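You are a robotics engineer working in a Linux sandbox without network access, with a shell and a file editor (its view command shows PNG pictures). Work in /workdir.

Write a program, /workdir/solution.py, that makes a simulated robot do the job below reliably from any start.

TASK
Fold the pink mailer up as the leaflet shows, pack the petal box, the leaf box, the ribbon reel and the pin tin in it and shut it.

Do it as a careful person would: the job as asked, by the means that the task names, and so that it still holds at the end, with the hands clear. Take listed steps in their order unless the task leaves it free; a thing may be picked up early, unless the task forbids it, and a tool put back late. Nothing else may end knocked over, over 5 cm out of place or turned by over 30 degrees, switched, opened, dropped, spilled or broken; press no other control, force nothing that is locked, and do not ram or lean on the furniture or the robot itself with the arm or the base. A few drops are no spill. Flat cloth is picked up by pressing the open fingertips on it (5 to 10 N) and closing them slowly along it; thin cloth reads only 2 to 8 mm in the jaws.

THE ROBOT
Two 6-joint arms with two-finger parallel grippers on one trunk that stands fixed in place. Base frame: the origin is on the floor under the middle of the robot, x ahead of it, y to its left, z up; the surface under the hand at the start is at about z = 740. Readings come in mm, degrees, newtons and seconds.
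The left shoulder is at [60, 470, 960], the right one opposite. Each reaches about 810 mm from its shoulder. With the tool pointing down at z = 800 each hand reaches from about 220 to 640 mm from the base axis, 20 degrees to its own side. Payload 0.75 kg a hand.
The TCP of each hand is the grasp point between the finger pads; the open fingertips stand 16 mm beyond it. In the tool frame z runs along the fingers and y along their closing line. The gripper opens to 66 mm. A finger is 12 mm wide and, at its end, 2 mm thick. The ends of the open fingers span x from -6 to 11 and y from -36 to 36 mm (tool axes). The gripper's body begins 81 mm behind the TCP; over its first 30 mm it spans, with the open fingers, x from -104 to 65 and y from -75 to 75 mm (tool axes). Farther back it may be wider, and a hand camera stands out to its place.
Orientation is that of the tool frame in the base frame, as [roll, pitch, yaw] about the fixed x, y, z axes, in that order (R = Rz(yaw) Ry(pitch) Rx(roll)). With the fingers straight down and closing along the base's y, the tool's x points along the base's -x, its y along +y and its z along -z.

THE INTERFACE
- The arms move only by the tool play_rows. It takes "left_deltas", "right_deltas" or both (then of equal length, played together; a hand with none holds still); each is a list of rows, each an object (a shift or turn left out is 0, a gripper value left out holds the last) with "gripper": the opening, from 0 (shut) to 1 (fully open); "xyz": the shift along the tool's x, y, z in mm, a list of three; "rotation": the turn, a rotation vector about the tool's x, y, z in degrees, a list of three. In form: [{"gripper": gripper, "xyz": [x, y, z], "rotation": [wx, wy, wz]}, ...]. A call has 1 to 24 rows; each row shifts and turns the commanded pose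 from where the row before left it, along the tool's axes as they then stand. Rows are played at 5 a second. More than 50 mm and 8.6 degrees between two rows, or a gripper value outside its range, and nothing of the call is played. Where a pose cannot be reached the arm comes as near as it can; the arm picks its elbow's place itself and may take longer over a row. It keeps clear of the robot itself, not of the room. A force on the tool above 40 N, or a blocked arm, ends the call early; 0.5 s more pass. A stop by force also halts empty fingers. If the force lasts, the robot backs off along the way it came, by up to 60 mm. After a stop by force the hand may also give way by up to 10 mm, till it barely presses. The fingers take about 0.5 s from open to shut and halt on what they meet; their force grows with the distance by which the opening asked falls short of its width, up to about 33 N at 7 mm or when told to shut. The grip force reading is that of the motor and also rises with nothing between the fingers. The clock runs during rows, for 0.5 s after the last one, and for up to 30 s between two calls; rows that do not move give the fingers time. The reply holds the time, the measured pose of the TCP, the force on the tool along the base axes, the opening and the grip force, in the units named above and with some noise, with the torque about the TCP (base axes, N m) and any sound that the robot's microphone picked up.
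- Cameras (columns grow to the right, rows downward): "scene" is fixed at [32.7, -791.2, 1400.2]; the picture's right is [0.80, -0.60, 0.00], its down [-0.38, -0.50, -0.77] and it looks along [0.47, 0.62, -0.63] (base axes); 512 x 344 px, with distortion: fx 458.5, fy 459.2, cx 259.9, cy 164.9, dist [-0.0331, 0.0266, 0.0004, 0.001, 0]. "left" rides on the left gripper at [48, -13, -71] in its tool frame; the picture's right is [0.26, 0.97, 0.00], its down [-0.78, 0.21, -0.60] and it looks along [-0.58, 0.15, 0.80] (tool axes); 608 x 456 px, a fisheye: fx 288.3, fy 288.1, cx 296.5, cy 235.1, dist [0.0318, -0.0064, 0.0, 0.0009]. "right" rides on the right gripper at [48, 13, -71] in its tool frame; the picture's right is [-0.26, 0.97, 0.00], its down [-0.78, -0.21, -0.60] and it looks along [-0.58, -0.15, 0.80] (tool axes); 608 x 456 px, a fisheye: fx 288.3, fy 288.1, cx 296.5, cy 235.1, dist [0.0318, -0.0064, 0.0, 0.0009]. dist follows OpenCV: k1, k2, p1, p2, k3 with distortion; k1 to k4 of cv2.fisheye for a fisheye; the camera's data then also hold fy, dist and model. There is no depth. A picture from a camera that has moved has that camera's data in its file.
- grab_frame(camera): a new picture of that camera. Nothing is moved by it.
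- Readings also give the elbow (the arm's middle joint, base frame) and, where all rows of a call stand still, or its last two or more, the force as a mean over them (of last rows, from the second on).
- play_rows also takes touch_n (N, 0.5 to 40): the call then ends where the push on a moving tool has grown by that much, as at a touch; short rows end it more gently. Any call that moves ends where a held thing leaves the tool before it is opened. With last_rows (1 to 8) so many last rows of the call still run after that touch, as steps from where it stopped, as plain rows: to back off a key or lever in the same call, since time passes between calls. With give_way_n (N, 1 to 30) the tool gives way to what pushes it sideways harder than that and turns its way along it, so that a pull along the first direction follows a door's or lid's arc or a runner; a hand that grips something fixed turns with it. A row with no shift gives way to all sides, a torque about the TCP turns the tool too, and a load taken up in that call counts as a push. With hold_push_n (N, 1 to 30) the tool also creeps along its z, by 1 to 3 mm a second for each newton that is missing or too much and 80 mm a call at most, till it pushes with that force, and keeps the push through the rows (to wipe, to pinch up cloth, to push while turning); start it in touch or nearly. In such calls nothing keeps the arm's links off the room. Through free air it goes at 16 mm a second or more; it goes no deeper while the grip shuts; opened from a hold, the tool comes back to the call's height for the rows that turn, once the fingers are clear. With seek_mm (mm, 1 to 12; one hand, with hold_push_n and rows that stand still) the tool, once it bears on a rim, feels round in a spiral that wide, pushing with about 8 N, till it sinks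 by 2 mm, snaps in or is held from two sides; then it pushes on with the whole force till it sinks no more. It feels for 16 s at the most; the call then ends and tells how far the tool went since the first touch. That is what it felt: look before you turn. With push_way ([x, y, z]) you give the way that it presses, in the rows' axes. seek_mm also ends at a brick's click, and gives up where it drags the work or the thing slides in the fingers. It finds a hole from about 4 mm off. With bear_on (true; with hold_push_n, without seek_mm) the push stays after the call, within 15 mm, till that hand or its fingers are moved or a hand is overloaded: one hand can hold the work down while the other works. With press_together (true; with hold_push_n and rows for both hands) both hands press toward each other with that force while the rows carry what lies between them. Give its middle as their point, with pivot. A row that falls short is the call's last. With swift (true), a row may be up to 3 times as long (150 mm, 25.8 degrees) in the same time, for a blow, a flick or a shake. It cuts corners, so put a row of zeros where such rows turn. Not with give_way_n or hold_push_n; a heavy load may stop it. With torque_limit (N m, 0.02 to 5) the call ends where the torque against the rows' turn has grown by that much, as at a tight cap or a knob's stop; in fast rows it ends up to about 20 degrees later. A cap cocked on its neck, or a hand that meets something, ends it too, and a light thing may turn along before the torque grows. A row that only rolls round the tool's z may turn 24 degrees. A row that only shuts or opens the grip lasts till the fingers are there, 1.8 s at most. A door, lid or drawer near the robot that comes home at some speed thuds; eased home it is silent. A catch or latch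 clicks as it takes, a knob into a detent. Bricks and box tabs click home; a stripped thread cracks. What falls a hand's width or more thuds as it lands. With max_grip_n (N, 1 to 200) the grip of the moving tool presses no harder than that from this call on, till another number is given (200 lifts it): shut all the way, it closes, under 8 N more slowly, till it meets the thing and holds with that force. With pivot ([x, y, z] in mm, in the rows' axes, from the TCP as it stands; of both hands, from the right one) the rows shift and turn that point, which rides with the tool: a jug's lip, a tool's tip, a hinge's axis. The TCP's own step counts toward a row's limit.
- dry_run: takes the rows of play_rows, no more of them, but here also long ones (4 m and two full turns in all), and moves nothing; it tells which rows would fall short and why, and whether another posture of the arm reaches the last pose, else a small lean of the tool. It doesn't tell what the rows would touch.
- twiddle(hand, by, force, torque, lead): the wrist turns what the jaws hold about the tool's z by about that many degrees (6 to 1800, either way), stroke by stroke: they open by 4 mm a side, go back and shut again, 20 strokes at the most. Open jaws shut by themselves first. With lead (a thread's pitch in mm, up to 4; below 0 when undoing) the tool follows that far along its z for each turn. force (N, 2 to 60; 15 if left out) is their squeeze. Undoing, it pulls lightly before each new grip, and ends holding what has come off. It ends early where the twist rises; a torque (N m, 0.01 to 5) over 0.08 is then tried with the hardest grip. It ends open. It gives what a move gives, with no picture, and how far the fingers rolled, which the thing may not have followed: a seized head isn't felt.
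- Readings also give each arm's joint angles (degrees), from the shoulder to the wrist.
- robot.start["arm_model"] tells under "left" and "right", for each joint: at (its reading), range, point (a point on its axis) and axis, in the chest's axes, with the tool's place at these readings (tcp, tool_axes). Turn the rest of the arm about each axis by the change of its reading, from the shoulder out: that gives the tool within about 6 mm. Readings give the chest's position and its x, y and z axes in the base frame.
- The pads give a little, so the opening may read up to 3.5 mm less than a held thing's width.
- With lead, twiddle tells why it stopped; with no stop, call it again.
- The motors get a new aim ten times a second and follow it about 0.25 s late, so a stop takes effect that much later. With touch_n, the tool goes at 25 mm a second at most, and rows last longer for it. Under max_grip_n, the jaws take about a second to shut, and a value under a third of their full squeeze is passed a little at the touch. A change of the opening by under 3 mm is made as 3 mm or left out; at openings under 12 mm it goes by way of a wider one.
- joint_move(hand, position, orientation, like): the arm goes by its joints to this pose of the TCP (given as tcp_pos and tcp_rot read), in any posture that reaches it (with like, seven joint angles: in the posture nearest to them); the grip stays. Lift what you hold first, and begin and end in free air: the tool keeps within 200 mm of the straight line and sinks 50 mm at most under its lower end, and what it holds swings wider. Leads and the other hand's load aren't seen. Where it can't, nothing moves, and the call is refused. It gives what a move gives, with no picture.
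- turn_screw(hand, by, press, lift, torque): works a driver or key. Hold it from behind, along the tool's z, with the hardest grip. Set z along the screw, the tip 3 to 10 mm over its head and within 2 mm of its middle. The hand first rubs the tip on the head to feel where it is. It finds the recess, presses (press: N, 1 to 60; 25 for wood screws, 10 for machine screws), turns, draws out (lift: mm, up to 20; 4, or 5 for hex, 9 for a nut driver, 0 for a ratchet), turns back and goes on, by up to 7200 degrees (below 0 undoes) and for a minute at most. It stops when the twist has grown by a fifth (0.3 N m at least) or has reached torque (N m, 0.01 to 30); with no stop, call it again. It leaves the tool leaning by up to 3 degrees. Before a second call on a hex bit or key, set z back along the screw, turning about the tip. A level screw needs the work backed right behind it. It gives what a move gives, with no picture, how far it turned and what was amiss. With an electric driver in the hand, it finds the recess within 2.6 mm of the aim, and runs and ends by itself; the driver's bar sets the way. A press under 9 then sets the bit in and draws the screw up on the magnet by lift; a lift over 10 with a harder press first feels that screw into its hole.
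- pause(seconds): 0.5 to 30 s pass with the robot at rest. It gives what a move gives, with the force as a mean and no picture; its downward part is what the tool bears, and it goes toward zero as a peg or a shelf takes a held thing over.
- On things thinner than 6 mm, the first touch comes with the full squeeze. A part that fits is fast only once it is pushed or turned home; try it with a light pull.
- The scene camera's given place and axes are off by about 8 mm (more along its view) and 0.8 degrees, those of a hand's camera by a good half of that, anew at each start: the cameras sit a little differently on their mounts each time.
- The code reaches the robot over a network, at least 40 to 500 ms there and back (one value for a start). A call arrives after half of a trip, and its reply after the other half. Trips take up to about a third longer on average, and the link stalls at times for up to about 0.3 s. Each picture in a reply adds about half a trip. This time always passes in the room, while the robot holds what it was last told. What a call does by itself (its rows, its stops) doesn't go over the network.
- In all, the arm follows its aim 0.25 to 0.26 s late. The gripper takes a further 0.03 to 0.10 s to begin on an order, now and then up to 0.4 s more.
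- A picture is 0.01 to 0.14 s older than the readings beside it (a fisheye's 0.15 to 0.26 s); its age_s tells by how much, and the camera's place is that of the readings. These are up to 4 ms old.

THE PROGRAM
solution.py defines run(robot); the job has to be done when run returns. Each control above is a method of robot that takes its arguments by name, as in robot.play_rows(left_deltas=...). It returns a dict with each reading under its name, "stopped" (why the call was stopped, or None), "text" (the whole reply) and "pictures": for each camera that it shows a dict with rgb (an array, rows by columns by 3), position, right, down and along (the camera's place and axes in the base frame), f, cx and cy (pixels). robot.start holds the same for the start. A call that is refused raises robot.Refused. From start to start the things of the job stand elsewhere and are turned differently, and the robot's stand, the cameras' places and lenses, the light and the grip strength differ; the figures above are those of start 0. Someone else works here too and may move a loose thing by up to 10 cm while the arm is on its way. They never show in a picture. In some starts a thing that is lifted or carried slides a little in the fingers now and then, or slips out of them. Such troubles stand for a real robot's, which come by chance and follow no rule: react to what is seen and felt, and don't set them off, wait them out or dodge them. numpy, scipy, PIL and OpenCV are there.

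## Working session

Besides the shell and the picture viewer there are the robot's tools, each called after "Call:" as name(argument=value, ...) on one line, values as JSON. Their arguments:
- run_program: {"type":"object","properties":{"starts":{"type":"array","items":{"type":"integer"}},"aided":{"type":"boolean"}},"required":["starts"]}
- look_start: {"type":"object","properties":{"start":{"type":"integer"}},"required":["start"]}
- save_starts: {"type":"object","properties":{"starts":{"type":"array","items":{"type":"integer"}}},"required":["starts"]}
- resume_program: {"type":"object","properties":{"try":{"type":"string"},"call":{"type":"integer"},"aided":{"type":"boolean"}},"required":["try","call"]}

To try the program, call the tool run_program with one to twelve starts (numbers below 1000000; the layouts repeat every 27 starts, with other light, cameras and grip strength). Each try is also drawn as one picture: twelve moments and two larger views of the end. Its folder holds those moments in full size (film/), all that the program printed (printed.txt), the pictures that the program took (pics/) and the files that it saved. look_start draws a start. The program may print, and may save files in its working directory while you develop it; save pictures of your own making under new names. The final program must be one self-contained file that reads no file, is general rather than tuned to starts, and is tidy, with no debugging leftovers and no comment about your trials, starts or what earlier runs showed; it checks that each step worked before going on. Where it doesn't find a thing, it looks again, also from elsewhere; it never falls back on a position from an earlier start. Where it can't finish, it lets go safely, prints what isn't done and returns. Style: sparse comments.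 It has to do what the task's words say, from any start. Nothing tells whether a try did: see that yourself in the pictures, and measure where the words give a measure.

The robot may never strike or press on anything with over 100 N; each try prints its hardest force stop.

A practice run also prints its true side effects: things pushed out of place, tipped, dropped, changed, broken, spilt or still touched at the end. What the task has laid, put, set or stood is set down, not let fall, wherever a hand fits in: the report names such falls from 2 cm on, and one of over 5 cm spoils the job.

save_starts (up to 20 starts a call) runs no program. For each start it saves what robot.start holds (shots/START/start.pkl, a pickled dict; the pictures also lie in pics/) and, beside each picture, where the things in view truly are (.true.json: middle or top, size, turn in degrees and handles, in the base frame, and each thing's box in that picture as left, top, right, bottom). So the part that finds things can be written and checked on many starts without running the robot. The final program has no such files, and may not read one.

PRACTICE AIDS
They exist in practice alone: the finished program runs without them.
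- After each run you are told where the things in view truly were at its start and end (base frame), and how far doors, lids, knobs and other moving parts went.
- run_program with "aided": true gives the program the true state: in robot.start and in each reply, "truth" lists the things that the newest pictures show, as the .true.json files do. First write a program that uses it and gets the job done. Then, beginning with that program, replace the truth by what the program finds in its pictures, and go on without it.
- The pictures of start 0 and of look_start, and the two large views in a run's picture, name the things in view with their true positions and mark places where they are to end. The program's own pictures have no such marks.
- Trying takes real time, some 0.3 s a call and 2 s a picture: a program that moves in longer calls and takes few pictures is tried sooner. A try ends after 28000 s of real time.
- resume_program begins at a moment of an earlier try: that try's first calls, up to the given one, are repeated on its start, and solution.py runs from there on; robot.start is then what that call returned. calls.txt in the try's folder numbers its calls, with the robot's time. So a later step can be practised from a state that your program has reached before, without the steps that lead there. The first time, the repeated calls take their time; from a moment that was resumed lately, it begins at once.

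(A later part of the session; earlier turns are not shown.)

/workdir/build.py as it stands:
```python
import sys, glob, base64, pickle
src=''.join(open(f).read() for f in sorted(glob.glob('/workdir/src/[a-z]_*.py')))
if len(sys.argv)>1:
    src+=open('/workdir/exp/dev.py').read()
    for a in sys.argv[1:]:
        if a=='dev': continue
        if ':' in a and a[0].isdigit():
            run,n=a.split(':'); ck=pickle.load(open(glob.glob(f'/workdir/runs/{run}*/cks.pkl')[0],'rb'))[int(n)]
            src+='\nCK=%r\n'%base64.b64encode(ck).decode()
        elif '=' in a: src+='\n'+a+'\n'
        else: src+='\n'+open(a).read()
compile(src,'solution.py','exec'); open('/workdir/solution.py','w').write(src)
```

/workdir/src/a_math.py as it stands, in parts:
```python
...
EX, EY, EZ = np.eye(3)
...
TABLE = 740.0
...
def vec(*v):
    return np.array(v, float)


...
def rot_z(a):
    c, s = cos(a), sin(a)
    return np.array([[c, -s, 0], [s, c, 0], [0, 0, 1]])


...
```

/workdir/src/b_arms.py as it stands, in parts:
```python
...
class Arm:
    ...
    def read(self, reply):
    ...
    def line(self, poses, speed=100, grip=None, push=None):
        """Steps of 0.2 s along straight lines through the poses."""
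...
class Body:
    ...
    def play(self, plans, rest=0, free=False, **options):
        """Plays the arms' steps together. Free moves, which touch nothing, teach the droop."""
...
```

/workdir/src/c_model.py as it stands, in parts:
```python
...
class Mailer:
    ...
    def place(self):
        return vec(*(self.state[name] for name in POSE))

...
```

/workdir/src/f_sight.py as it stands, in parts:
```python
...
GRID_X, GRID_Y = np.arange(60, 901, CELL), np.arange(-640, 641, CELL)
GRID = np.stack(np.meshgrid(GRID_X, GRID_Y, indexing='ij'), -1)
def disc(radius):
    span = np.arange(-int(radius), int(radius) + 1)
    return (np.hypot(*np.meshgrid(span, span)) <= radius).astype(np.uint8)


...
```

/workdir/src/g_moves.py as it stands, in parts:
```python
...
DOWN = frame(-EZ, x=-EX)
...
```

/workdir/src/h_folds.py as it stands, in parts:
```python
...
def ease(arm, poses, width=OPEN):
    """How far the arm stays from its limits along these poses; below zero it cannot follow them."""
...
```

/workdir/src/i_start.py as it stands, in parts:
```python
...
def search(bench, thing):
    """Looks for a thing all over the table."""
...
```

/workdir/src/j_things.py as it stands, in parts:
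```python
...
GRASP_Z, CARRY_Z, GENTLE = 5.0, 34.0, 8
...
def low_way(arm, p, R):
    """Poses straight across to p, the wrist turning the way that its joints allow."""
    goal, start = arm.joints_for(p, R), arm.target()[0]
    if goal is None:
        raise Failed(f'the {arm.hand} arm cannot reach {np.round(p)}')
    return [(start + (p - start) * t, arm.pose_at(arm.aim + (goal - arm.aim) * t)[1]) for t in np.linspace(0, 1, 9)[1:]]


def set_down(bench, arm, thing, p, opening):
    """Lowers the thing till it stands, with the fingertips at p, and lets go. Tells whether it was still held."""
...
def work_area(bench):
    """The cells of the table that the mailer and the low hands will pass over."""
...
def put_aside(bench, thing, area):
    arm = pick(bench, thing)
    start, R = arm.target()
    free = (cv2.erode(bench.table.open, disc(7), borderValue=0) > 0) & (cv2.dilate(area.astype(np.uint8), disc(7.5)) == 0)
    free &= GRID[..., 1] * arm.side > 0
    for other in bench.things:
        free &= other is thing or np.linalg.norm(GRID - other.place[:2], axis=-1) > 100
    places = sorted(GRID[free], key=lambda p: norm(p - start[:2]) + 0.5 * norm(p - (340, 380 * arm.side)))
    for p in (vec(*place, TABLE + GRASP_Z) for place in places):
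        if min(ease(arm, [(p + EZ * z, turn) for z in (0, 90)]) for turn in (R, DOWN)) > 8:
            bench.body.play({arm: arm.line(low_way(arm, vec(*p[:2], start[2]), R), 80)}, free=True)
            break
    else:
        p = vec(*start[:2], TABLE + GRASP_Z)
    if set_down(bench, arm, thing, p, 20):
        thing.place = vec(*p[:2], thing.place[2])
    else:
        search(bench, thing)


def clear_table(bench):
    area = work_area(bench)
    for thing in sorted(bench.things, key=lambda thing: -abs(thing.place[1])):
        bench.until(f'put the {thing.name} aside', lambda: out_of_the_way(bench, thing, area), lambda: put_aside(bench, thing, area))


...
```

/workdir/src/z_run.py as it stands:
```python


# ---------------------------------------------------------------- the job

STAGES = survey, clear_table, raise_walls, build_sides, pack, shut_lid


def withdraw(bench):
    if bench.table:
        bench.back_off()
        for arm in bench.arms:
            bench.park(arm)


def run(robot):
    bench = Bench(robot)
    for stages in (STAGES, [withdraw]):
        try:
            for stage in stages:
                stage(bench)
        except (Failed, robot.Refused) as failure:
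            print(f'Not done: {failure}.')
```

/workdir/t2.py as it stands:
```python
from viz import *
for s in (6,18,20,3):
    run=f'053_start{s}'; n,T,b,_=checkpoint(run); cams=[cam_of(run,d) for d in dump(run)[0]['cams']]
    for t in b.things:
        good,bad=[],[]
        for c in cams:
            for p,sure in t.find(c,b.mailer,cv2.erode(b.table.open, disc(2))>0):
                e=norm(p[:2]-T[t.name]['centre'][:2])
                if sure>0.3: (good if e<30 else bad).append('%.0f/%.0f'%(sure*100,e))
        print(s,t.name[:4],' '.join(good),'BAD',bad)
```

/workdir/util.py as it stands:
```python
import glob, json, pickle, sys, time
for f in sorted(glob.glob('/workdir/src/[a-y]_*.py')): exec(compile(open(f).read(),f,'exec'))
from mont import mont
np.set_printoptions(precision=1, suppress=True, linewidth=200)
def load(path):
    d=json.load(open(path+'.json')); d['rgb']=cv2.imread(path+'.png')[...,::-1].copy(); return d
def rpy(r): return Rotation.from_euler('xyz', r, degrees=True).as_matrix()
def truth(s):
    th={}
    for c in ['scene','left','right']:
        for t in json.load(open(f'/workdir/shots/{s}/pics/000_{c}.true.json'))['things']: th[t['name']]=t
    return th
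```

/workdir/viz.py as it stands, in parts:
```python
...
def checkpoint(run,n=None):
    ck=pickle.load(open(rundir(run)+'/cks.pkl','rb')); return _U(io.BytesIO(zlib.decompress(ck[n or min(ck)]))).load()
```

```bash
cd /workdir && sed -i 's/    for t in b.things:/    for t in [Thing(t.name,t.colour,t.length,t.width,t.height) for t in b.things]:/' t2.py && python3 t2.py | grep pin; OMP_NUM_THREADS=1 python3 fake.py 6 18
```

```text
6 pin  49/7 92/11 88/8 81/9 89/7 96/7 96/7 65/7 64/6 100/8 95/8 BAD ['37/333']
18 pin  85/5 41/4 87/6 68/4 40/5 83/5 97/4 97/5 93/4 100/6 83/10 BAD ['34/97']
20 pin  75/3 74/3 32/2 89/3 BAD ['32/331', '31/375', '51/660', '65/112']
3 pin  78/4 70/4 77/4 78/5 50/3 86/2 81/3 96/5 99/7 63/7 BAD ['33/407', '32/569', '35/378']
6 t=179 calls=90 pics=14 cpu=1 FAIL Failed('could not put the pin tin aside') main clear_table until
     
18 t=95 calls=51 pics=8 cpu=1 FAIL Failed('could not put the leaf box aside') main clear_table until
     
```

```bash
cd /workdir && cat > t1.py <<'EOF'
from viz import *
for s in (6,18):
    run=f'053_start{s}'; n,T,b,_=checkpoint(run); area=work_area(b); arm=b.right
    free = (cv2.erode(b.table.open, disc(7), borderValue=0) > 0) & (cv2.dilate(area.astype(np.uint8), disc(7.5)) == 0)
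    for i in range(0,60,3):
        print('%4d'%GRID_X[i],' '.join('%4d'%ease(arm,[(vec(*GRID[i,j],TABLE+z),DOWN) for z in (5,95)])+'.F'[int(free[i,j])] for j in range(14,46,3)))
    print('    ',GRID_Y[14:46:3])
EOF
python3 t1.py | tail -42 | head -21
```

```text
  60  -50.  -50.  -50.  -50. -129. -129. -129. -129. -128. -128. -128.
  90  -50.  -50.  -50.  -50. -105. -105. -105. -104. -104. -105. -105.
 120  -50.  -50.  -50.  -50.  -81.  -81.  -81.  -80.  -80.  -80.  -80.
 150  -66.  -66.  -66.  -65.  -65.  -65.  -65.  -64.  -64.  -64.  -64.
 180  -36.  -36.  -36.  -36.  -35.  -35.  -35.  -35.  -34.  -34.  -34.
 210  -36.  -36.  -35.  -35.  -35.  -34.  -34.  -34.  -33.  -33.  -32.
 240  -13.  -13.  -12.  -12.  -12.  -11.  -11.  -11.  -10.  -10.  -10.
 270    5.    4.    5.    5.    6.    8.    9.   12.   14.   16.   19.
 300    8.    8.    8.    8.    9.   11.   12.   14.   16.   19.   21.
 330   11.   11.   11F   12F   12F   14F   15.   17.   19.   21.   24.
 360   14.   14.   14F   15F   16F   17F   18.   20.   22.   24.   27.
 390   18.   18.   18F   18F   19F   20F   21.   23.   25.   27.   28.
 420   21.   21.   21F   22F   23F   24F   25.   27.   28.   27.   25.
 450   25.   25.   25F   26F   26F   27F   29.   27.   26.   23.   21.
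 480   28.   29.   28F   28F   27F   26F   25F   24.   22.   20.   17.
 510   24.   24.   24F   24F   23F   22F   21F   19.   17.   15.   13.
 540   20.   20.   20F   19F   19F   18F   16F   15.   13.   10.    7.
 570   15.   15.   15F   15F   14F   13F   11F    9F    7.    4.    0.
 600    9.    9.    9F    9F    8F    6F    5F    2F    0F   -4F  -50F
 630    2.    2.    2F    1F    0F   -1F   -4F  -50F  -50F  -50F  -50F
     [-500. -470. -440. -410. -380. -350. -320. -290. -260. -230. -200.]
```

```bash
cd /workdir && python3 - <<'EOF'
s=open('src/j_things.py').read()
a=s.index("    for p in (vec(*place, TABLE + GRASP_Z) for place in places):"); b=s.index("def clear_table")
s=s[:a]+'''    for p, turn in ((vec(*place, TABLE + GRASP_Z), turn) for place in places for turn in (0, 35, -35)):
        if all(ease(arm, [(p + EZ * z, tool) for z in (0, 90)]) > 8 for tool in (DOWN, rot_z(turn) @ R)):
            bench.body.play({arm: arm.line(low_way(arm, vec(*p[:2], start[2]), rot_z(turn) @ R), 80)}, free=True)
            break
    else:
        p, turn = vec(*start[:2], TABLE + GRASP_Z), 0
    if set_down(bench, arm, thing, p, 20):
        thing.place = vec(*p[:2], thing.place[2] + turn)
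    else:
        search(bench, thing)


'''+s[b:]
open('src/j_things.py','w').write(s)
EOF
OMP_NUM_THREADS=1 python3 fake.py 6 18 && python3 build.py dev
```

```text
6 t=1019 calls=404 pics=45 cpu=4 aside [492 360]>[490 400] [ 373 -172]>[ 350 -330] [671 315]>[590 340] [545 -89]>[ 480 -320]
     hands -2 roll<build_sides
18 t=943 calls=374 pics=41 cpu=4 aside [ 422 -187]>[ 360 -330] [512 -81]>[ 560 -260]
     hands -2 roll<build_sides
```

Call:
run_program(starts=[17,6,20,3], aided=true)

```text
start 17: the program ran to its end; ended at 1520 s after 756 calls; force stops 0; side effects: none; picture: runs/054_start17/film.png
truly, at the start (base frame, mm): pink mailer middle [313.0, 48.0, 741.0], turned -88.0 degrees; petal box middle [377.0, 341.0, 749.0], turned -130.0 degrees; pink mailer inside top [317.0, 48.0, 743.0], turned -88.0 degrees; leaf box middle [284.0, -254.0, 748.0], turned -111.0 degrees; ribbon reel middle [543.0, 245.0, 749.0], turned -92.0 degrees; pin tin middle [466.0, -199.0, 748.0], turned -123.0 degrees; pink mailer left inner wall middle [307.0, 222.0, 741.0], turned to 0.0 degrees (shut 90.0, open 0.0); pink mailer left wall top middle [308.0, 193.0, 741.0], turned to 0.0 degrees (shut 90.0, open 0.0); pink mailer left outer wall middle [309.0, 163.0, 741.0], turned to -0.0 degrees (shut 90.0, open 0.0); pink mailer left back ear middle [389.0, 160.0, 741.0], turned to 0.0 degrees (shut 90.0, open 0.0); pink mailer right wall top middle [318.0, -96.0, 741.0], turned to 0.0 degrees (shut 90.0, open 0.0); pink mailer right inner wall middle [319.0, -126.0, 741.0], turned to 0.0 degrees (shut 90.0, open 0.0); pink mailer right front ear middle [237.0, -63.0, 741.0], turned to -0.0 degrees (shut 90.0, open 0.0); pink mailer right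 outer wall middle [317.0, -67.0, 741.0], turned to -0.0 degrees (shut 90.0, open 0.0); pink mailer left front ear middle [230.0, 154.0, 741.0], turned to -0.0 degrees (shut 90.0, open 0.0); pink mailer left lid wing middle [471.0, 150.0, 741.0], turned to 0.0 degrees (shut 90.0, open 0.0)
truly, at the end (base frame, mm): pink mailer middle [324.0, 4.0, 741.0], turned -109.0 degrees; pink mailer inside top [328.0, 3.0, 743.0], turned -109.0 degrees; pink mailer left wall top middle [353.0, 84.0, 795.0], turned to 81.2 degrees (shut 90.0, open 0.0); pink mailer right wall top middle [296.0, -76.0, 795.0], turned to 81.7 degrees (shut 90.0, open 0.0); pink mailer left front ear middle [323.0, 95.0, 767.0], turned to 89.5 degrees (shut 90.0, open 0.0); pink mailer left outer wall middle [354.0, 88.0, 768.0], turned to 89.5 degrees (shut 90.0, open 0.0); pink mailer right outer wall middle [295.0, -79.0, 768.0], turned to 89.5 degrees (shut 90.0, open 0.0); pink mailer left inner wall middle [352.0, 81.0, 770.0], turned to 97.9 degrees (shut 90.0, open 0.0); pink mailer right inner wall middle [297.0, -73.0, 769.0], turned to 97.5 degrees (shut 90.0, open 0.0); pink mailer left lid wing middle [349.0, 73.0, 773.0], turned to 101.9 degrees (shut 90.0, open 0.0); pink mailer right lid wing middle [300.0, -64.0, 773.0], turned to 103.2 degrees (shut 90.0, open 0.0); pink mailer front wall middle [273.0, 22.0, 768.0], turned to 89.2 degrees (shut 90.0, open 0.0); pink mailer tuck flap middle [276.0, 21.0, 767.0], turned to 88.2 degrees (shut 90.0, open 0.0); pink mailer lid middle [325.0, 4.0, 792.0], turned to 91.3 degrees (shut 90.0, open 0.0); pink mailer back wall middle [375.0, -14.0, 768.0], turned to 91.2 degrees (shut 90.0, open 0.0)
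truly, parts that move: pink mailer left inner wall turns from 90 (shut) to 0 (open) degrees: 0 at the start, 0 to 110.9 on the way, 97.9 at the end; pink mailer left wall top turns from 90 (shut) to 0 (open) degrees: 0 at the start, 0 to 98.6 on the way, 81.2 at the end; pink mailer left outer wall turns from 90 (shut) to 0 (open) degrees: -0 at the start, -0 to 90.7 on the way, 89.5 at the end; pink mailer left back ear turns from 90 (shut) to 0 (open) degrees: 0 at the start, -38 to 169.8 on the way, 89.5 at the end; pink mailer right wall top turns from 90 (shut) to 0 (open) degrees: 0 at the start, 0 to 98.9 on the way, 81.7 at the end; pink mailer right inner wall turns from 90 (shut) to 0 (open) degrees: 0 at the start, 0 to 101.2 on the way, 97.5 at the end; pink mailer right front ear turns from 90 (shut) to 0 (open) degrees: -0 at the start, -43.7 to 172 on the way, 89.5 at the end; pink mailer right outer wall turns from 90 (shut) to 0 (open) degrees: -0 at the start, -0 to 90.9 on the way, 89.5 at the end
82)~ Ri=90(98)~ Rw=172
[527] 1079s fold the left wing
   [545] 1122s fold_far_wing l [0.34, 0.35, 0.51] M 363,-2 -92 (+1.2 -2.2 -0.8 z0 t0) F=90 B=91 L=24 T=6 Lfe=90~ Lbe=90~ Lo=89 Lt=90(81) Li=93(98?)~ Lw=101 Rfe=90~ Rbe=90~ Ro=91 Rt=91(82)~ Ri=91(98)~ Rw=172
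[545] 1122s fold the flap
   [557] 1145s fold_flap l [0.59] M 368,-3 -95 (+0.5 -2.5 -0.4 z0 t0) F=90 B=91 L=26 T=59(62) Lfe=90~ Lbe=90~ Lo=89 Lt=90(81?) Li=93(98?)~ Lw=102 Rfe=90~ Rbe=90~ Ro=91 Rt=91(82)~ Ri=91(98)~ Rw=172
[557] 1145s shut the lid
   [566] 1162s tuck r [0.62] M 361,0 -100 (+1.7 +0.2 -1.1 z0 t0) F=90 B=91 L=6 T=61 Lfe=90~ Lbe=90~ Lo=91 Lt=90(81?) Li=93(98?)~ Lw=102 Rfe=90~ Rbe=90~ Ro=89 Rt=91(82)~ Ri=91(98)~ Rw=104
   [574] 1178s tuck l [0.6] M 361,-3 -100 (+1.7 -2.5 -0.9 z0 t0) F=89 B=91 L=6 T=62 Lfe=90~ Lbe=90~ Lo=89 Lt=90(81) Li=93(98?)~ Lw=102 Rfe=90~ Rbe=90~ Ro=90 Rt=91(82)~ Ri=91(98)~ Rw=104
   [620] 1258s tuck l [0.72] M 351,3 -104 (+1.5 -2.0 -0.8 z0 t0) F=89 B=91 L=84(92) T=88 Lfe=90~ Lbe=90~ Lo=89 Lt=90(81) Li=93(98)~ Lw=102 Rfe=90~ Rbe=90~ Ro=91 Rt=91(82?)~ Ri=91(98?)~ Rw=104
[620] 1258s shut the lid
   [626] 1273s tuck l [0.65] M 351,3 -104 (+1.0 -1.8 -0.8 z0 t0) F=89 B=92 L=84(92) T=88 Lfe=90~ Lbe=90~ Lo=89 Lt=90(81) Li=93(98?)~ Lw=102 Rfe=90~ Rbe=90~ Ro=91 Rt=91(82)~ Ri=91(98)~ Rw=104
   [664] 1343s tuck l [0.67] M 346,-5 -105 (+1.2 -1.7 -1.0 z0 t0) F=89 B=92 L=83(92) T=88 Lfe=90~ Lbe=90~ Lo=89 Lt=90(81) Li=93(98)~ Lw=102 Rfe=90~ Rbe=90~ Ro=91 Rt=91(82?)~ Ri=91(98?)~ Rw=104
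[664] 1343s shut the lid
   [671] 1358s tuck l [0.68] M 346,-5 -105 (+0.8 -1.6 -1.0 z0 t0) F=89 B=92 L=83(92) T=89 Lfe=90~ Lbe=90~ Lo=89 Lt=90(81) Li=93(98?)~ Lw=102 Rfe=90~ Rbe=90~ Ro=91 Rt=91(82)~ Ri=91(98)~ Rw=104
   [706] 1426s tuck l [0.68] M 337,-1 -107 (+1.8 -1.8 -0.7 z0 t0) F=88 B=92 L=83(91) T=88 Lfe=90~ Lbe=90~ Lo=89 Lt=90(81) Li=93(98)~ Lw=102 Rfe=90~ Rbe=90~ Ro=91 Rt=91(82?)~ Ri=91(98?)~ Rw=104
[706] 1426s shut the lid
   [712] 1441s tuck l [0.67] M 336,-1 -107 (+1.4 -1.5 -0.7 z0 t0) F=88 B=92 L=83(91) T=89 Lfe=90~ Lbe=90~ Lo=89 Lt=90(81) Li=93(98?)~ Lw=102 Rfe=90~ Rbe=90~ Ro=91 Rt=91(82)~ Ri=91(98)~ Rw=104
   [754] 1515s tuck l [0.67] M 326,2 -110 (+2.4 -1.5 -1.0 z0 t0) F=88 B=92 L=83(91) T=88 Lfe=90~ Lbe=90~ Lo=89 Lt=90(81) Li=93(98)~ Lw=102 Rfe=90~ Rbe=90~ Ro=91 Rt=91(82?)~ Ri=91(98?)~ Rw=104
FAIL Failed('could not shut the lid') run:2276 shut_lid:2149 _until_:2254 until:1292
[756] 1520s real 2044s cpu 20 M324,4,741 -109 t0 Lfe=90 Lo=90 Lt=81 Li=98 Lw=102 Rbe=90 Ro=90 Rt=82 Ri=98 Rw=103

start 6: the program ran to its end; ended at 1503 s after 704 calls; force stops 0; side effects: none; picture: runs/054_start6/film.png
truly, at the start (base frame, mm): pink mailer middle [375.0, 146.0, 741.0], turned -94.0 degrees; petal box middle [492.0, 360.0, 749.0], turned -52.0 degrees; pink mailer inside top [379.0, 146.0, 743.0], turned -94.0 degrees; leaf box middle [373.0, -172.0, 748.0], turned -88.0 degrees; ribbon reel middle [671.0, 315.0, 749.0], turned 136.0 degrees; pin tin middle [545.0, -89.0, 748.0], turned 61.0 degrees; pink mailer right inner wall middle [363.0, -27.0, 741.0], turned to 0.0 degrees (shut 90.0, open 0.0); pink mailer left inner wall middle [388.0, 320.0, 741.0], turned to 0.0 degrees (shut 90.0, open 0.0); pink mailer right wall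 top middle [365.0, 2.0, 741.0], turned to 0.0 degrees (shut 90.0, open 0.0); pink mailer left wall top middle [386.0, 291.0, 741.0], turned to 0.0 degrees (shut 90.0, open 0.0); pink mailer right outer wall middle [367.0, 32.0, 741.0], turned to -0.0 degrees (shut 90.0, open 0.0); pink mailer left back ear middle [463.0, 249.0, 741.0], turned to 0.0 degrees (shut 90.0, open 0.0); pink mailer left outer wall middle [384.0, 261.0, 741.0], turned to -0.0 degrees (shut 90.0, open 0.0); pink mailer right front ear middle [288.0, 44.0, 741.0], turned to -0.0 degrees (shut 90.0, open 0.0); pink mailer right back ear middle [447.0, 32.0, 741.0], turned to 0.0 degrees (shut 90.0, open 0.0); pink mailer left lid wing middle [543.0, 231.0, 741.0], turned to 0.0 degrees (shut 90.0, open 0.0)
truly, at the end (base frame, mm): pink mailer middle [316.0, 14.0, 741.0], turned -105.0 degrees; pink mailer inside top [320.0, 13.0, 743.0], turned -105.0 degrees; pink mailer left wall top middle [338.0, 96.0, 795.0], turned to 82.6 degrees (shut 90.0, open 0.0); pink mailer left front ear middle [308.0, 104.0, 767.0], turned to 89.5 degrees (shut 90.0, open 0.0); pink mailer left outer wall middle [339.0, 99.0, 768.0], turned to 89.5 degrees (shut 90.0, open 0.0); pink mailer right wall top middle [295.0, -69.0, 795.0], turned to 83.8 degrees (shut 90.0, open 0.0); pink mailer left inner wall middle [337.0, 92.0, 769.0], turned to 96.5 degrees (shut 90.0, open 0.0); pink mailer left lid wing middle [335.0, 84.0, 773.0], turned to 101.9 degrees (shut 90.0, open 0.0); pink mailer right outer wall middle [294.0, -72.0, 768.0], turned to 89.5 degrees (shut 90.0, open 0.0); pink mailer right inner wall middle [296.0, -65.0, 769.0], turned to 95.4 degrees (shut 90.0, open 0.0); pink mailer right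 lid wing middle [298.0, -57.0, 773.0], turned to 103.2 degrees (shut 90.0, open 0.0); pink mailer lid middle [317.0, 14.0, 792.0], turned to 91.5 degrees (shut 90.0, open 0.0); pink mailer front wall middle [263.0, 28.0, 768.0], turned to 89.2 degrees (shut 90.0, open 0.0); pink mailer tuck flap middle [266.0, 27.0, 767.0], turned to 88.0 degrees (shut 90.0, open 0.0); pink mailer back wall middle [369.0, 0.0, 768.0], turned to 91.0 degrees (shut 90.0, open 0.0)
truly, parts that move: pink mailer right inner wall turns from 90 (shut) to 0 (open) degrees: 0 at the start, 0 to 104.6 on the way, 95.4 at the end; pink mailer left inner wall turns from 90 (shut) to 0 (open) degrees: 0 at the start, 0 to 102.4 on the way, 96.5 at the end; pink mailer right wall top turns from 90 (shut) to 0 (open) degrees: 0 at the start, 0 to 95.4 on the way, 83.8 at the end; pink mailer left wall top turns from 90 (shut) to 0 (open) degrees: 0 at the start, 0 to 99 on the way, 82.6 at the end; pink mailer right outer wall turns from 90 (shut) to 0 (open) degrees: -0 at the start, -0 to 90.9 on the way, 89.5 at the end; pink mailer left back ear turns from 90 (shut) to 0 (open) degrees: 0 at the start, -40.5 to 172 on the way, 89.5 at the end; pink mailer left outer wall turns from 90 (shut) to 0 (open) degrees: -0 at the start, -0 to 90.9 on the way, 89.5 at the end; pink mailer right front ear turns from 90 (shut) to 0 (open) degrees: -0 at the start, -42.1 to 172 on the way, 89.5 at the end
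1(90) Rbe=86(90)~ Ro=92 Rt=97(84)~ Ri=91(95)~ Rw=173
[509] 1116s fold the flap
   [517] 1137s fold_flap l [0.59] M 370,4 -97 (+3.6 -4.2 -0.3 z0 t0) F=81(90?) B=92 L=31 T=59 Lfe=78(90?)~ Lbe=106(90?)~ Lo=89 Lt=59(83?)~ Li=129(97?) Lw=101 Rfe=81(90) Rbe=86(90)~ Ro=91 Rt=97(84)~ Ri=91(95)~ Rw=173
[517] 1137s shut the lid
   [526] 1155s tuck r [0.54] M 361,5 -103 (+5.3 -4.2 -0.8 z0 t0) F=82(90) B=92 L=6 T=60 Lfe=78(90?)~ Lbe=106(90?)~ Lo=90 Lt=59(83?) Li=129(97?) Lw=101 Rfe=81(90) Rbe=83(90)~ Ro=90 Rt=97(84)~ Ri=91(95)~ Rw=103
   [535] 1175s tuck l [0.45, 0.43, 0.56] M 360,4 -103 (+3.6 -4.8 -0.6 z0 t0) F=89 B=92 L=6 T=62 Lfe=77(90?)~ Lbe=105(90?)~ Lo=89 Lt=59(83)~ Li=129(97?)~ Lw=101 Rfe=81(90)~ Rbe=83(90)~ Ro=90 Rt=77(84)~ Ri=91(95)~ Rw=103
   [581] 1255s tuck l [0.73] M 348,6 -106 (+3.7 -5.4 -0.8 z0 t0) F=89 B=91 L=84(92) T=88 Lfe=84(90)~ Lbe=105(90)~ Lo=89 Lt=58(83)~ Li=129(96)~ Lw=101 Rfe=81(90?)~ Rbe=83(90?)~ Ro=90 Rt=77(84?)~ Ri=91(95?)~ Rw=103
[581] 1255s shut the lid
   [587] 1271s tuck l [0.67] M 348,6 -106 (+3.6 -5.5 -0.9 z0 t0) F=89 B=91 L=84(92) T=88 Lfe=84(90?)~ Lbe=105(90?)~ Lo=89 Lt=58(83)~ Li=129(96?)~ Lw=101 Rfe=81(90?)~ Rbe=83(90)~ Ro=90 Rt=76(84)~ Ri=91(95)~ Rw=103
   [617] 1332s tuck l [0.71] M 336,6 -108 (+4.4 -4.6 -0.2 z0 t0) F=88 B=91 L=83(92) T=87 Lfe=83(90) Lbe=102(90)~ Lo=89 Lt=58(83)~ Li=129(96)~ Lw=101 Rfe=81(90?)~ Rbe=83(90?)~ Ro=90 Rt=76(84?)~ Ri=91(95?)~ Rw=103
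[617] 1332s shut the lid
   [623] 1348s tuck l [0.68] M 336,6 -108 (+3.9 -4.6 -0.2 z0 t0) F=89 B=91 L=83(92) T=87 Lfe=83(90?) Lbe=102(90?)~ Lo=89 Lt=58(83)~ Li=129(96?)~ Lw=101 Rfe=81(90?)~ Rbe=83(90)~ Ro=90 Rt=76(84)~ Ri=91(95)~ Rw=103
   [656] 1411s tuck l [0.68] M 330,7 -106 (+3.6 -4.7 -0.1 z0 t0) F=89 B=91 L=83(92) T=87 Lfe=83(90) Lbe=102(90)~ Lo=89 Lt=58(83) Li=129(96) Lw=101 Rfe=81(90?)~ Rbe=83(90?)~ Ro=90 Rt=76(84?)~ Ri=91(95?)~ Rw=103
[656] 1411s shut the lid
   [662] 1426s tuck l [0.7] M 329,7 -106 (+3.1 -4.8 -0.2 z0 t0) F=89 B=91 L=83(92) T=88 Lfe=83(90?) Lbe=102(90?)~ Lo=89 Lt=58(83) Li=129(96?) Lw=101 Rfe=81(90?)~ Rbe=83(90)~ Ro=90 Rt=76(84)~ Ri=91(95)~ Rw=103
   [702] 1498s tuck l [0.7] M 320,9 -105 (+4.4 -5.1 -0.3 z0 t0) F=89 B=91 L=84(92) T=88 Lfe=84(90) Lbe=102(90)~ Lo=89 Lt=58(83) Li=130(96) Lw=101 Rfe=81(90?)~ Rbe=83(90?)~ Ro=90 Rt=76(84?)~ Ri=91(95?)~ Rw=103
FAIL Failed('could not shut the lid') run:2276 shut_lid:2149 _until_:2254 until:1292
[704] 1503s real 1994s cpu 46 M316,14,741 -105 t0 Lfe=90 Lbe=90 Lo=90 Lt=83 Li=96 Lw=102 Rbe=90 Ro=90 Rt=84 Ri=95

start 20: the program ran to its end; ended at 1215 s after 595 calls; force stops 1, the hardest at 40 N; side effects: none; picture: runs/054_start20/film.png
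truly, at the start (base frame, mm): pink mailer middle [371.0, -45.0, 741.0], turned 39.0 degrees; petal box middle [433.0, 196.0, 749.0], turned -58.0 degrees; pink mailer inside top [369.0, -42.0, 743.0], turned 39.0 degrees; leaf box middle [450.0, -308.0, 748.0], turned 148.0 degrees; ribbon reel middle [389.0, 376.0, 749.0], turned 19.0 degrees; pin tin middle [341.0, -269.0, 748.0], turned 115.0 degrees; pink mailer right lid wing middle [343.0, 141.0, 741.0], turned to 0.0 degrees (shut 90.0, open 0.0); pink mailer left front ear middle [338.0, -176.0, 741.0], turned to -0.0 degrees (shut 90.0, open 0.0); pink mailer lid middle [270.0, 79.0, 741.0], turned to -0.0 degrees (shut 90.0, open 0.0); pink mailer right back ear middle [405.0, 85.0, 741.0], turned to 0.0 degrees (shut 90.0, open 0.0); pink mailer back wall middle [320.0, 17.0, 741.0], turned to -0.0 degrees (shut 90.0, open 0.0); pink mailer tuck flap middle [222.0, 137.0, 741.0], turned to -0.0 degrees (shut 90.0, open 0.0); pink mailer front wall middle [423.0, -108.0, 741.0], turned to 0.0 degrees (shut 90.0, open 0.0); pink mailer left outer wall middle [283.0, -118.0, 741.0], turned to -0.0 degrees (shut 90.0, open 0.0); pink mailer left wall top middle [260.0, -137.0, 741.0], turned to 0.0 degrees (shut 90.0, open 0.0); pink mailer left inner wall middle [237.0, -156.0, 741.0], turned to 0.0 degrees (shut 90.0, open 0.0)
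truly, at the end (base frame, mm): pink mailer middle [348.0, -4.0, 741.0], turned -104.0 degrees; pink mailer inside top [351.0, -5.0, 743.0], turned -104.0 degrees; pink mailer right wall top middle [328.0, -87.0, 795.0], turned to 81.0 degrees (shut 90.0, open 0.0); pink mailer left wall top middle [368.0, 79.0, 795.0], turned to 83.5 degrees (shut 90.0, open 0.0); pink mailer right outer wall middle [327.0, -90.0, 768.0], turned to 89.5 degrees (shut 90.0, open 0.0); pink mailer right inner wall middle [328.0, -83.0, 770.0], turned to 98.2 degrees (shut 90.0, open 0.0); pink mailer left outer wall middle [368.0, 82.0, 768.0], turned to 89.5 degrees (shut 90.0, open 0.0); pink mailer right lid wing middle [331.0, -75.0, 773.0], turned to 103.2 degrees (shut 90.0, open 0.0); pink mailer left inner wall middle [367.0, 75.0, 769.0], turned to 95.7 degrees (shut 90.0, open 0.0); pink mailer left lid wing middle [365.0, 67.0, 773.0], turned to 101.7 degrees (shut 90.0, open 0.0); pink mailer lid middle [348.0, -4.0, 792.0], turned to 91.5 degrees (shut 90.0, open 0.0); pink mailer front wall middle [294.0, 9.0, 768.0], turned to 89.5 degrees (shut 90.0, open 0.0); pink mailer tuck flap middle [297.0, 8.0, 767.0], turned to 88.0 degrees (shut 90.0, open 0.0); pink mailer back wall middle [400.0, -17.0, 768.0], turned to 91.0 degrees (shut 90.0, open 0.0)
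truly, parts that move: pink mailer right lid wing turns from 90 (shut) to 0 (open) degrees: 0 at the start, 0 to 172 on the way, 103.2 at the end; pink mailer left front ear turns from 90 (shut) to 0 (open) degrees: -0 at the start, -48.4 to 172 on the way, 89.5 at the end; pink mailer lid turns from 90 (shut) to 0 (open) degrees: -0 at the start, -102.4 to 91.5 on the way, 91.5 at the end; pink mailer right back ear turns from 90 (shut) to 0 (open) degrees: 0 at the start, -61.9 to 172 on the way, 89.5 at the end; pink mailer back wall turns from 90 (shut) to 0 (open) degrees: -0 at the start, -0 to 156.4 on the way, 91 at the end; pink mailer tuck flap turns from 90 (shut) to 0 (open) degrees: -0 at the start, -0.8 to 117.2 on the way, 88 at the end; pink mailer front wall turns from 90 (shut) to 0 (open) degrees: 0 at the start, 0 to 151.7 on the way, 89.5 at the end; pink mailer left outer wall turns from 90 (shut) to 0 (open) degrees: -0 at the start, -0 to 90.8 on the way, 89.5 at the end
z0 t0) F=90 B=90 L=8 T=7~ Lfe=91~ Lbe=90~ Lo=92 Lt=91(84) Li=92(96) Rfe=90~ Rbe=90~ Ro=90 Rt=91(81) Ri=91(98?)~
   [479] 988s take_over_lid l [0.6] M 367,2 -91 (-1.2 +0.0 +0.4 z1 t0) F=90 B=90 L=10 T=7~ Lfe=91~ Lbe=90~ Lo=90 Lt=91(84) Li=92(96?) Rfe=90~ Rbe=90~ Ro=91 Rt=91(81) Ri=91(98)~ Rw=172
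[479] 988s fold the left wing
   [495] 1023s fold_far_wing l [0.58] M 367,2 -91 (-0.9 -0.2 +0.0 z0 t0) F=90 B=91 L=25 T=8 Lfe=91~ Lbe=90~ Lo=89 Lt=91(84) Li=92(96?) Lw=101 Rfe=90~ Rbe=90~ Ro=91 Rt=91(81) Ri=91(98)~ Rw=173
[495] 1023s fold the flap
   [506] 1046s fold_flap l [0.66] M 371,2 -95 (-1.3 +0.2 +0.3 z0 t0) F=90 B=91 L=27 T=61 Lfe=91~ Lbe=90~ Lo=89 Lt=91(84?) Li=92(96?) Lw=102 Rfe=90~ Rbe=90~ Ro=91 Rt=91(81) Ri=91(98)~ Rw=173
[506] 1046s shut the lid
   [515] 1062s tuck r [0.55] M 364,3 -98 (-1.2 +1.4 -0.2 z0 t0) F=89 B=91 L=7 T=61 Lfe=91~ Lbe=90~ Lo=91 Lt=91(84?) Li=92(96?) Lw=102 Rfe=90~ Rbe=90~ Ro=89 Rt=91(81) Ri=91(98)~ Rw=103
   [522] 1076s tuck l [0.66] M 364,1 -98 (-1.0 -0.6 +0.0 z0 t0) F=89 B=92 L=6 T=62 Lfe=91~ Lbe=90~ Lo=89 Lt=91(84) Li=92(96?) Lw=102 Rfe=90~ Rbe=90~ Ro=91 Rt=91(81) Ri=91(98)~ Rw=103
   [565] 1150s tuck l [0.73] M 352,1 -101 (-0.8 +0.0 -0.4 z0 t0) F=89 B=92 L=83(92) T=89 Lfe=91~ Lbe=90~ Lo=89 Lt=91(84) Li=92(96) Lw=102 Rfe=90~ Rbe=90~ Ro=91 Rt=91(81?) Ri=91(98?)~ Rw=103
[565] 1150s shut the lid
   [571] 1164s tuck l [0.7] M 352,1 -101 (-1.1 +0.1 -0.5 z0 t0) F=89 B=92 L=83(92) T=89 Lfe=91~ Lbe=90~ Lo=89 Lt=91(84) Li=92(96?) Lw=102 Rfe=90~ Rbe=90~ Ro=91 Rt=91(81) Ri=91(98)~ Rw=103
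     [578] {'stopped': 'stopped in row 1 (left hand): the force on the tool passed its limit at 40 N (the readings are from after the stop); the commanded pose is now the measured one', 'stopped in row 1 (left h
While trying to shut the lid: a move ended early: stopped in row 1 (left hand): the force on the tool passed its limit at 40 N (the readings are from after the stop); the commanded pose is now the measured one.
   [589] 1198s until l [0.66] M 346,-4 -104 (-2.0 -0.3 +0.4 z0 t0) F=89 B=92 L=83(92) T=88 Lfe=83(90)~ Lbe=85(90)~ Lo=89 Lt=93(84)~ Li=95~ Lw=69(102) Rfe=90~ Rbe=90~ Ro=91 Rt=55(81?)~ Ri=90(98?)~ Rw=103~
   [592] 1206s until r [0.4, 0.52] M 346,-3 -104 (-2.0 +1.4 +0.4 z0 t0) F=91 B=89 L=87(92) T=85(88)~ Lfe=83(90?)~ Lbe=85(90?)~ Lo=92 Lt=93(84?)~ Li=95~ Lw=69(102?)~ Rfe=81(90)~ Rbe=90~ Ro=89 Rt=58(81)~ Ri=131(98)~ Rw=65(103)
DONE
[595] 1215s real 1620s cpu 24 M348,-4,741 -104 t0 Lfe=90 Lo=90 Lt=84 Li=96 Rfe=90 Rbe=90 Ro=90 Rt=81 Ri=98 Rw=103

start 3: the program ran to its end; ended at 1024 s after 482 calls; force stops 5, the hardest at 50 N; side effects: none; picture: runs/054_start3/film.png
truly, at the start (base frame, mm): pink mailer middle [263.0, -42.0, 741.0], turned -91.0 degrees; petal box middle [358.0, 287.0, 749.0], turned -114.0 degrees; pink mailer inside top [267.0, -42.0, 743.0], turned -91.0 degrees; leaf box middle [390.0, -350.0, 748.0], turned -153.0 degrees; ribbon reel middle [308.0, 387.0, 749.0], turned -100.0 degrees; pin tin middle [467.0, -262.0, 748.0], turned -42.0 degrees; pink mailer right lid wing middle [422.0, -142.0, 741.0], turned to 0.0 degrees (shut 90.0, open 0.0); pink mailer right back ear middle [340.0, -153.0, 741.0], turned to 0.0 degrees (shut 90.0, open 0.0); pink mailer right inner wall middle [259.0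, -216.0, 741.0], turned to 0.0 degrees (shut 90.0, open 0.0); pink mailer right wall top middle [260.0, -187.0, 741.0], turned to 0.0 degrees (shut 90.0, open 0.0); pink mailer right outer wall middle [260.0, -157.0, 741.0], turned to -0.0 degrees (shut 90.0, open 0.0); pink mailer lid middle [423.0, -46.0, 741.0], turned to -0.0 degrees (shut 90.0, open 0.0); pink mailer tuck flap middle [499.0, -47.0, 741.0], turned to -0.0 degrees (shut 90.0, open 0.0); pink mailer left inner wall middle [267.0, 132.0, 741.0], turned to 0.0 degrees (shut 90.0, open 0.0); pink mailer left wall top middle [266.0, 103.0, 741.0], turned to 0.0 degrees (shut 90.0, open 0.0); pink mailer back wall middle [344.0, -44.0, 741.0], turned to -0.0 degrees (shut 90.0, open 0.0)
truly, at the end (base frame, mm): pink mailer middle [430.0, -154.0, 741.0], turned -72.0 degrees; petal box middle [396.0, 333.0, 749.0], turned -114.0 degrees; pink mailer inside top [434.0, -153.0, 743.0], turned -72.0 degrees; leaf box middle [390.0, -350.0, 748.0], turned -153.0 degrees; ribbon reel middle [308.0, 387.0, 749.0], turned -100.0 degrees; pin tin middle [482.0, -301.0, 748.0], turned -42.0 degrees; pink mailer right inner wall middle [460.0, -247.0, 799.0], turned to 56.3 degrees (shut 90.0, open 0.0); pink mailer right wall top middle [467.0, -270.0, 785.0], turned to 51.1 degrees (shut 90.0, open 0.0); pink mailer right front ear middle [425.0, -239.0, 766.0], turned to 101.9 degrees (shut 90.0, open 0.0); pink mailer right outer wall middle [462.0, -255.0, 762.0], turned to 49.3 degrees (shut 90.0, open 0.0); pink mailer front wall middle [378.0, -170.0, 768.0], turned to 91.1 degrees (shut 90.0, open 0.0); pink mailer right back ear middle [487.0, -220.0, 769.0], turned to 101.2 degrees (shut 90.0,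 open 0.0); pink mailer right lid wing middle [563.0, -212.0, 817.0], turned to -0.5 degrees (shut 90.0, open 0.0); pink mailer back wall middle [485.0, -136.0, 768.0], turned to 83.3 degrees (shut 90.0, open 0.0); pink mailer left front ear middle [338.0, -71.0, 767.0], turned to -20.6 degrees (shut 90.0, open 0.0); pink mailer lid middle [533.0, -121.0, 817.0], turned to -57.7 degrees (shut 90.0, open 0.0)
truly, parts that move: pink mailer right lid wing turns from 90 (shut) to 0 (open) degrees: 0 at the start, -0.5 to 0.2 on the way, -0.5 at the end; pink mailer right back ear turns from 90 (shut) to 0 (open) degrees: 0 at the start, -21.1 to 171.7 on the way, 101.2 at the end; pink mailer right inner wall turns from 90 (shut) to 0 (open) degrees: 0 at the start, 0 to 111.3 on the way, 56.3 at the end; pink mailer right wall top turns from 90 (shut) to 0 (open) degrees: 0 at the start, 0 to 90.7 on the way, 51.1 at the end; pink mailer right outer wall turns from 90 (shut) to 0 (open) degrees: -0 at the start, -0 to 90.9 on the way, 49.3 at the end; pink mailer lid turns from 90 (shut) to 0 (open) degrees: -0 at the start, -98.7 to 11.3 on the way, -57.7 at the end; pink mailer tuck flap turns from 90 (shut) to 0 (open) degrees: -0 at the start, -1.1 to 32.2 on the way, 7.2 at the end; pink mailer left inner wall turns from 90 (shut) to 0 (open) degrees: 0 at the start, 0 to 0.4 on the way, 0 at the end
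is now the measured one', 'stopped in row 6 (right hand)': 'the held thing left the tool; the commanded pos
     [371] {'heard': 'click, click'}
   [390] 808s roll r [0.65, 0.6, 0.6, 0.57, 0.61, 0.61, 0.63] M 365,0 -92 (+4.3 -4.0 -0.6 z1 t0) F=88 B=84 L=-51 T=7 Lfe=-27(-21)~ Lbe=-19 Rfe=90~ Rbe=90~ Ro=90(52?)~ Rt=90(51?)~ Ri=90(62)~
[399] 824s fold in the left back ear
     [403] {'stopped': 'stopped in row 1 (right hand): the force on the tool passed its limit at 50 N (the readings are from after the stop); the commanded pose is now the measured one', 'stopped in row 1 (right
While trying to fold in the left back ear: a move ended early: stopped in row 1 (right hand): the force on the tool passed its limit at 50 N (the readings are from after the stop); the commanded pose is now the measured one.
   [415] 854s until l [0.69] M 366,1 -91 (+2.7 -4.1 -0.3 z0 t0) F=89 B=84 L=-51 T=6~ Lfe=-21 Lbe=-18 Lw=-2 Rfe=85 Rbe=97 Ro=76(46?)~ Rt=57(52?)~ Ri=93(56?)~
   [418] 862s until r [0.7] M 366,0 -91 (+2.7 -4.6 -0.3 z0 t0) F=89 B=84 L=-52 T=6 Lfe=-20 Lbe=-19 Lw=-2 Rfe=85 Rbe=97 Ro=44 Rt=55(52)~ Ri=54(56)~
[419] 865s fold in the left back ear
While trying to fold in the left back ear: the front wall was missed.
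   [431] 891s until l [0.73] M 378,1 -88 (+2.7 -4.6 +0.1 z0 t0) F=79 B=81 L=-52 T=5(7)~ Lfe=-21 Lbe=-19 Lw=-2 Rfe=95 Rbe=101 Ro=52 Rt=53~ Ri=55~
   [434] 899s until r [0.68] M 378,1 -88 (+2.8 -4.5 +0.0 z0 t0) F=79 B=81 L=-52 T=5 Lfe=-20 Lbe=-19 Lw=-2 Rfe=95 Rbe=101 Ro=52 Rt=53~ Ri=55~ Rw=-2
[435] 902s fold in the left back ear
     [444] {'stopped': 'stopped in row 10 (right hand): the held thing left the tool; the commanded pose is now the measured one', 'stopped in row 10 (right hand)': 'the held thing left the tool; the commanded p
   [454] 930s steady l [0.53] M 393,9 -90 (+0.2 -4.0 -0.7 z1 t0) F=88(74)~ B=79 L=-54 T=5 Lfe=-20 Lbe=-19 Lw=-2 Rfe=93(102) Rbe=102 Ro=52 Rt=53 Ri=55~ Rw=-2
   [465] 966s fold_ear l [0.03, 0.15, 0.03, 0.68] M 383,-81 -75 (+3.4 -4.4 -0.3 z0 t0) F=91 B=83 L=-57 T=7 Lfe=-21 Lbe=2 Lw=-2 Rfe=102 Rbe=100 Ro=54(50)~ Rt=51~ Ri=54~
[465] 966s fold in the left back ear
   [476] 1006s fold_ear l [0.05, 0.56, 0.05, 0.61] M 427,-161 -69 (+2.4 -3.8 -0.2 z0 t0) F=91 B=84 L=-57 T=6 Lfe=-21 Lbe=27 Lw=-2 Rfe=101 Rbe=100 Ro=51~ Rt=53~ Ri=56~
FAIL Failed('could not fold in the left back ear') run:2276 build_sides:1948 _until_:2254 until:1292
[482] 1024s real 1202s cpu 29 M430,-154,741 -72 t0 F=91 B=83 L=-58 Lfe=-21 Rfe=102 Rbe=101 Ro=49 Rt=51 Ri=56
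```

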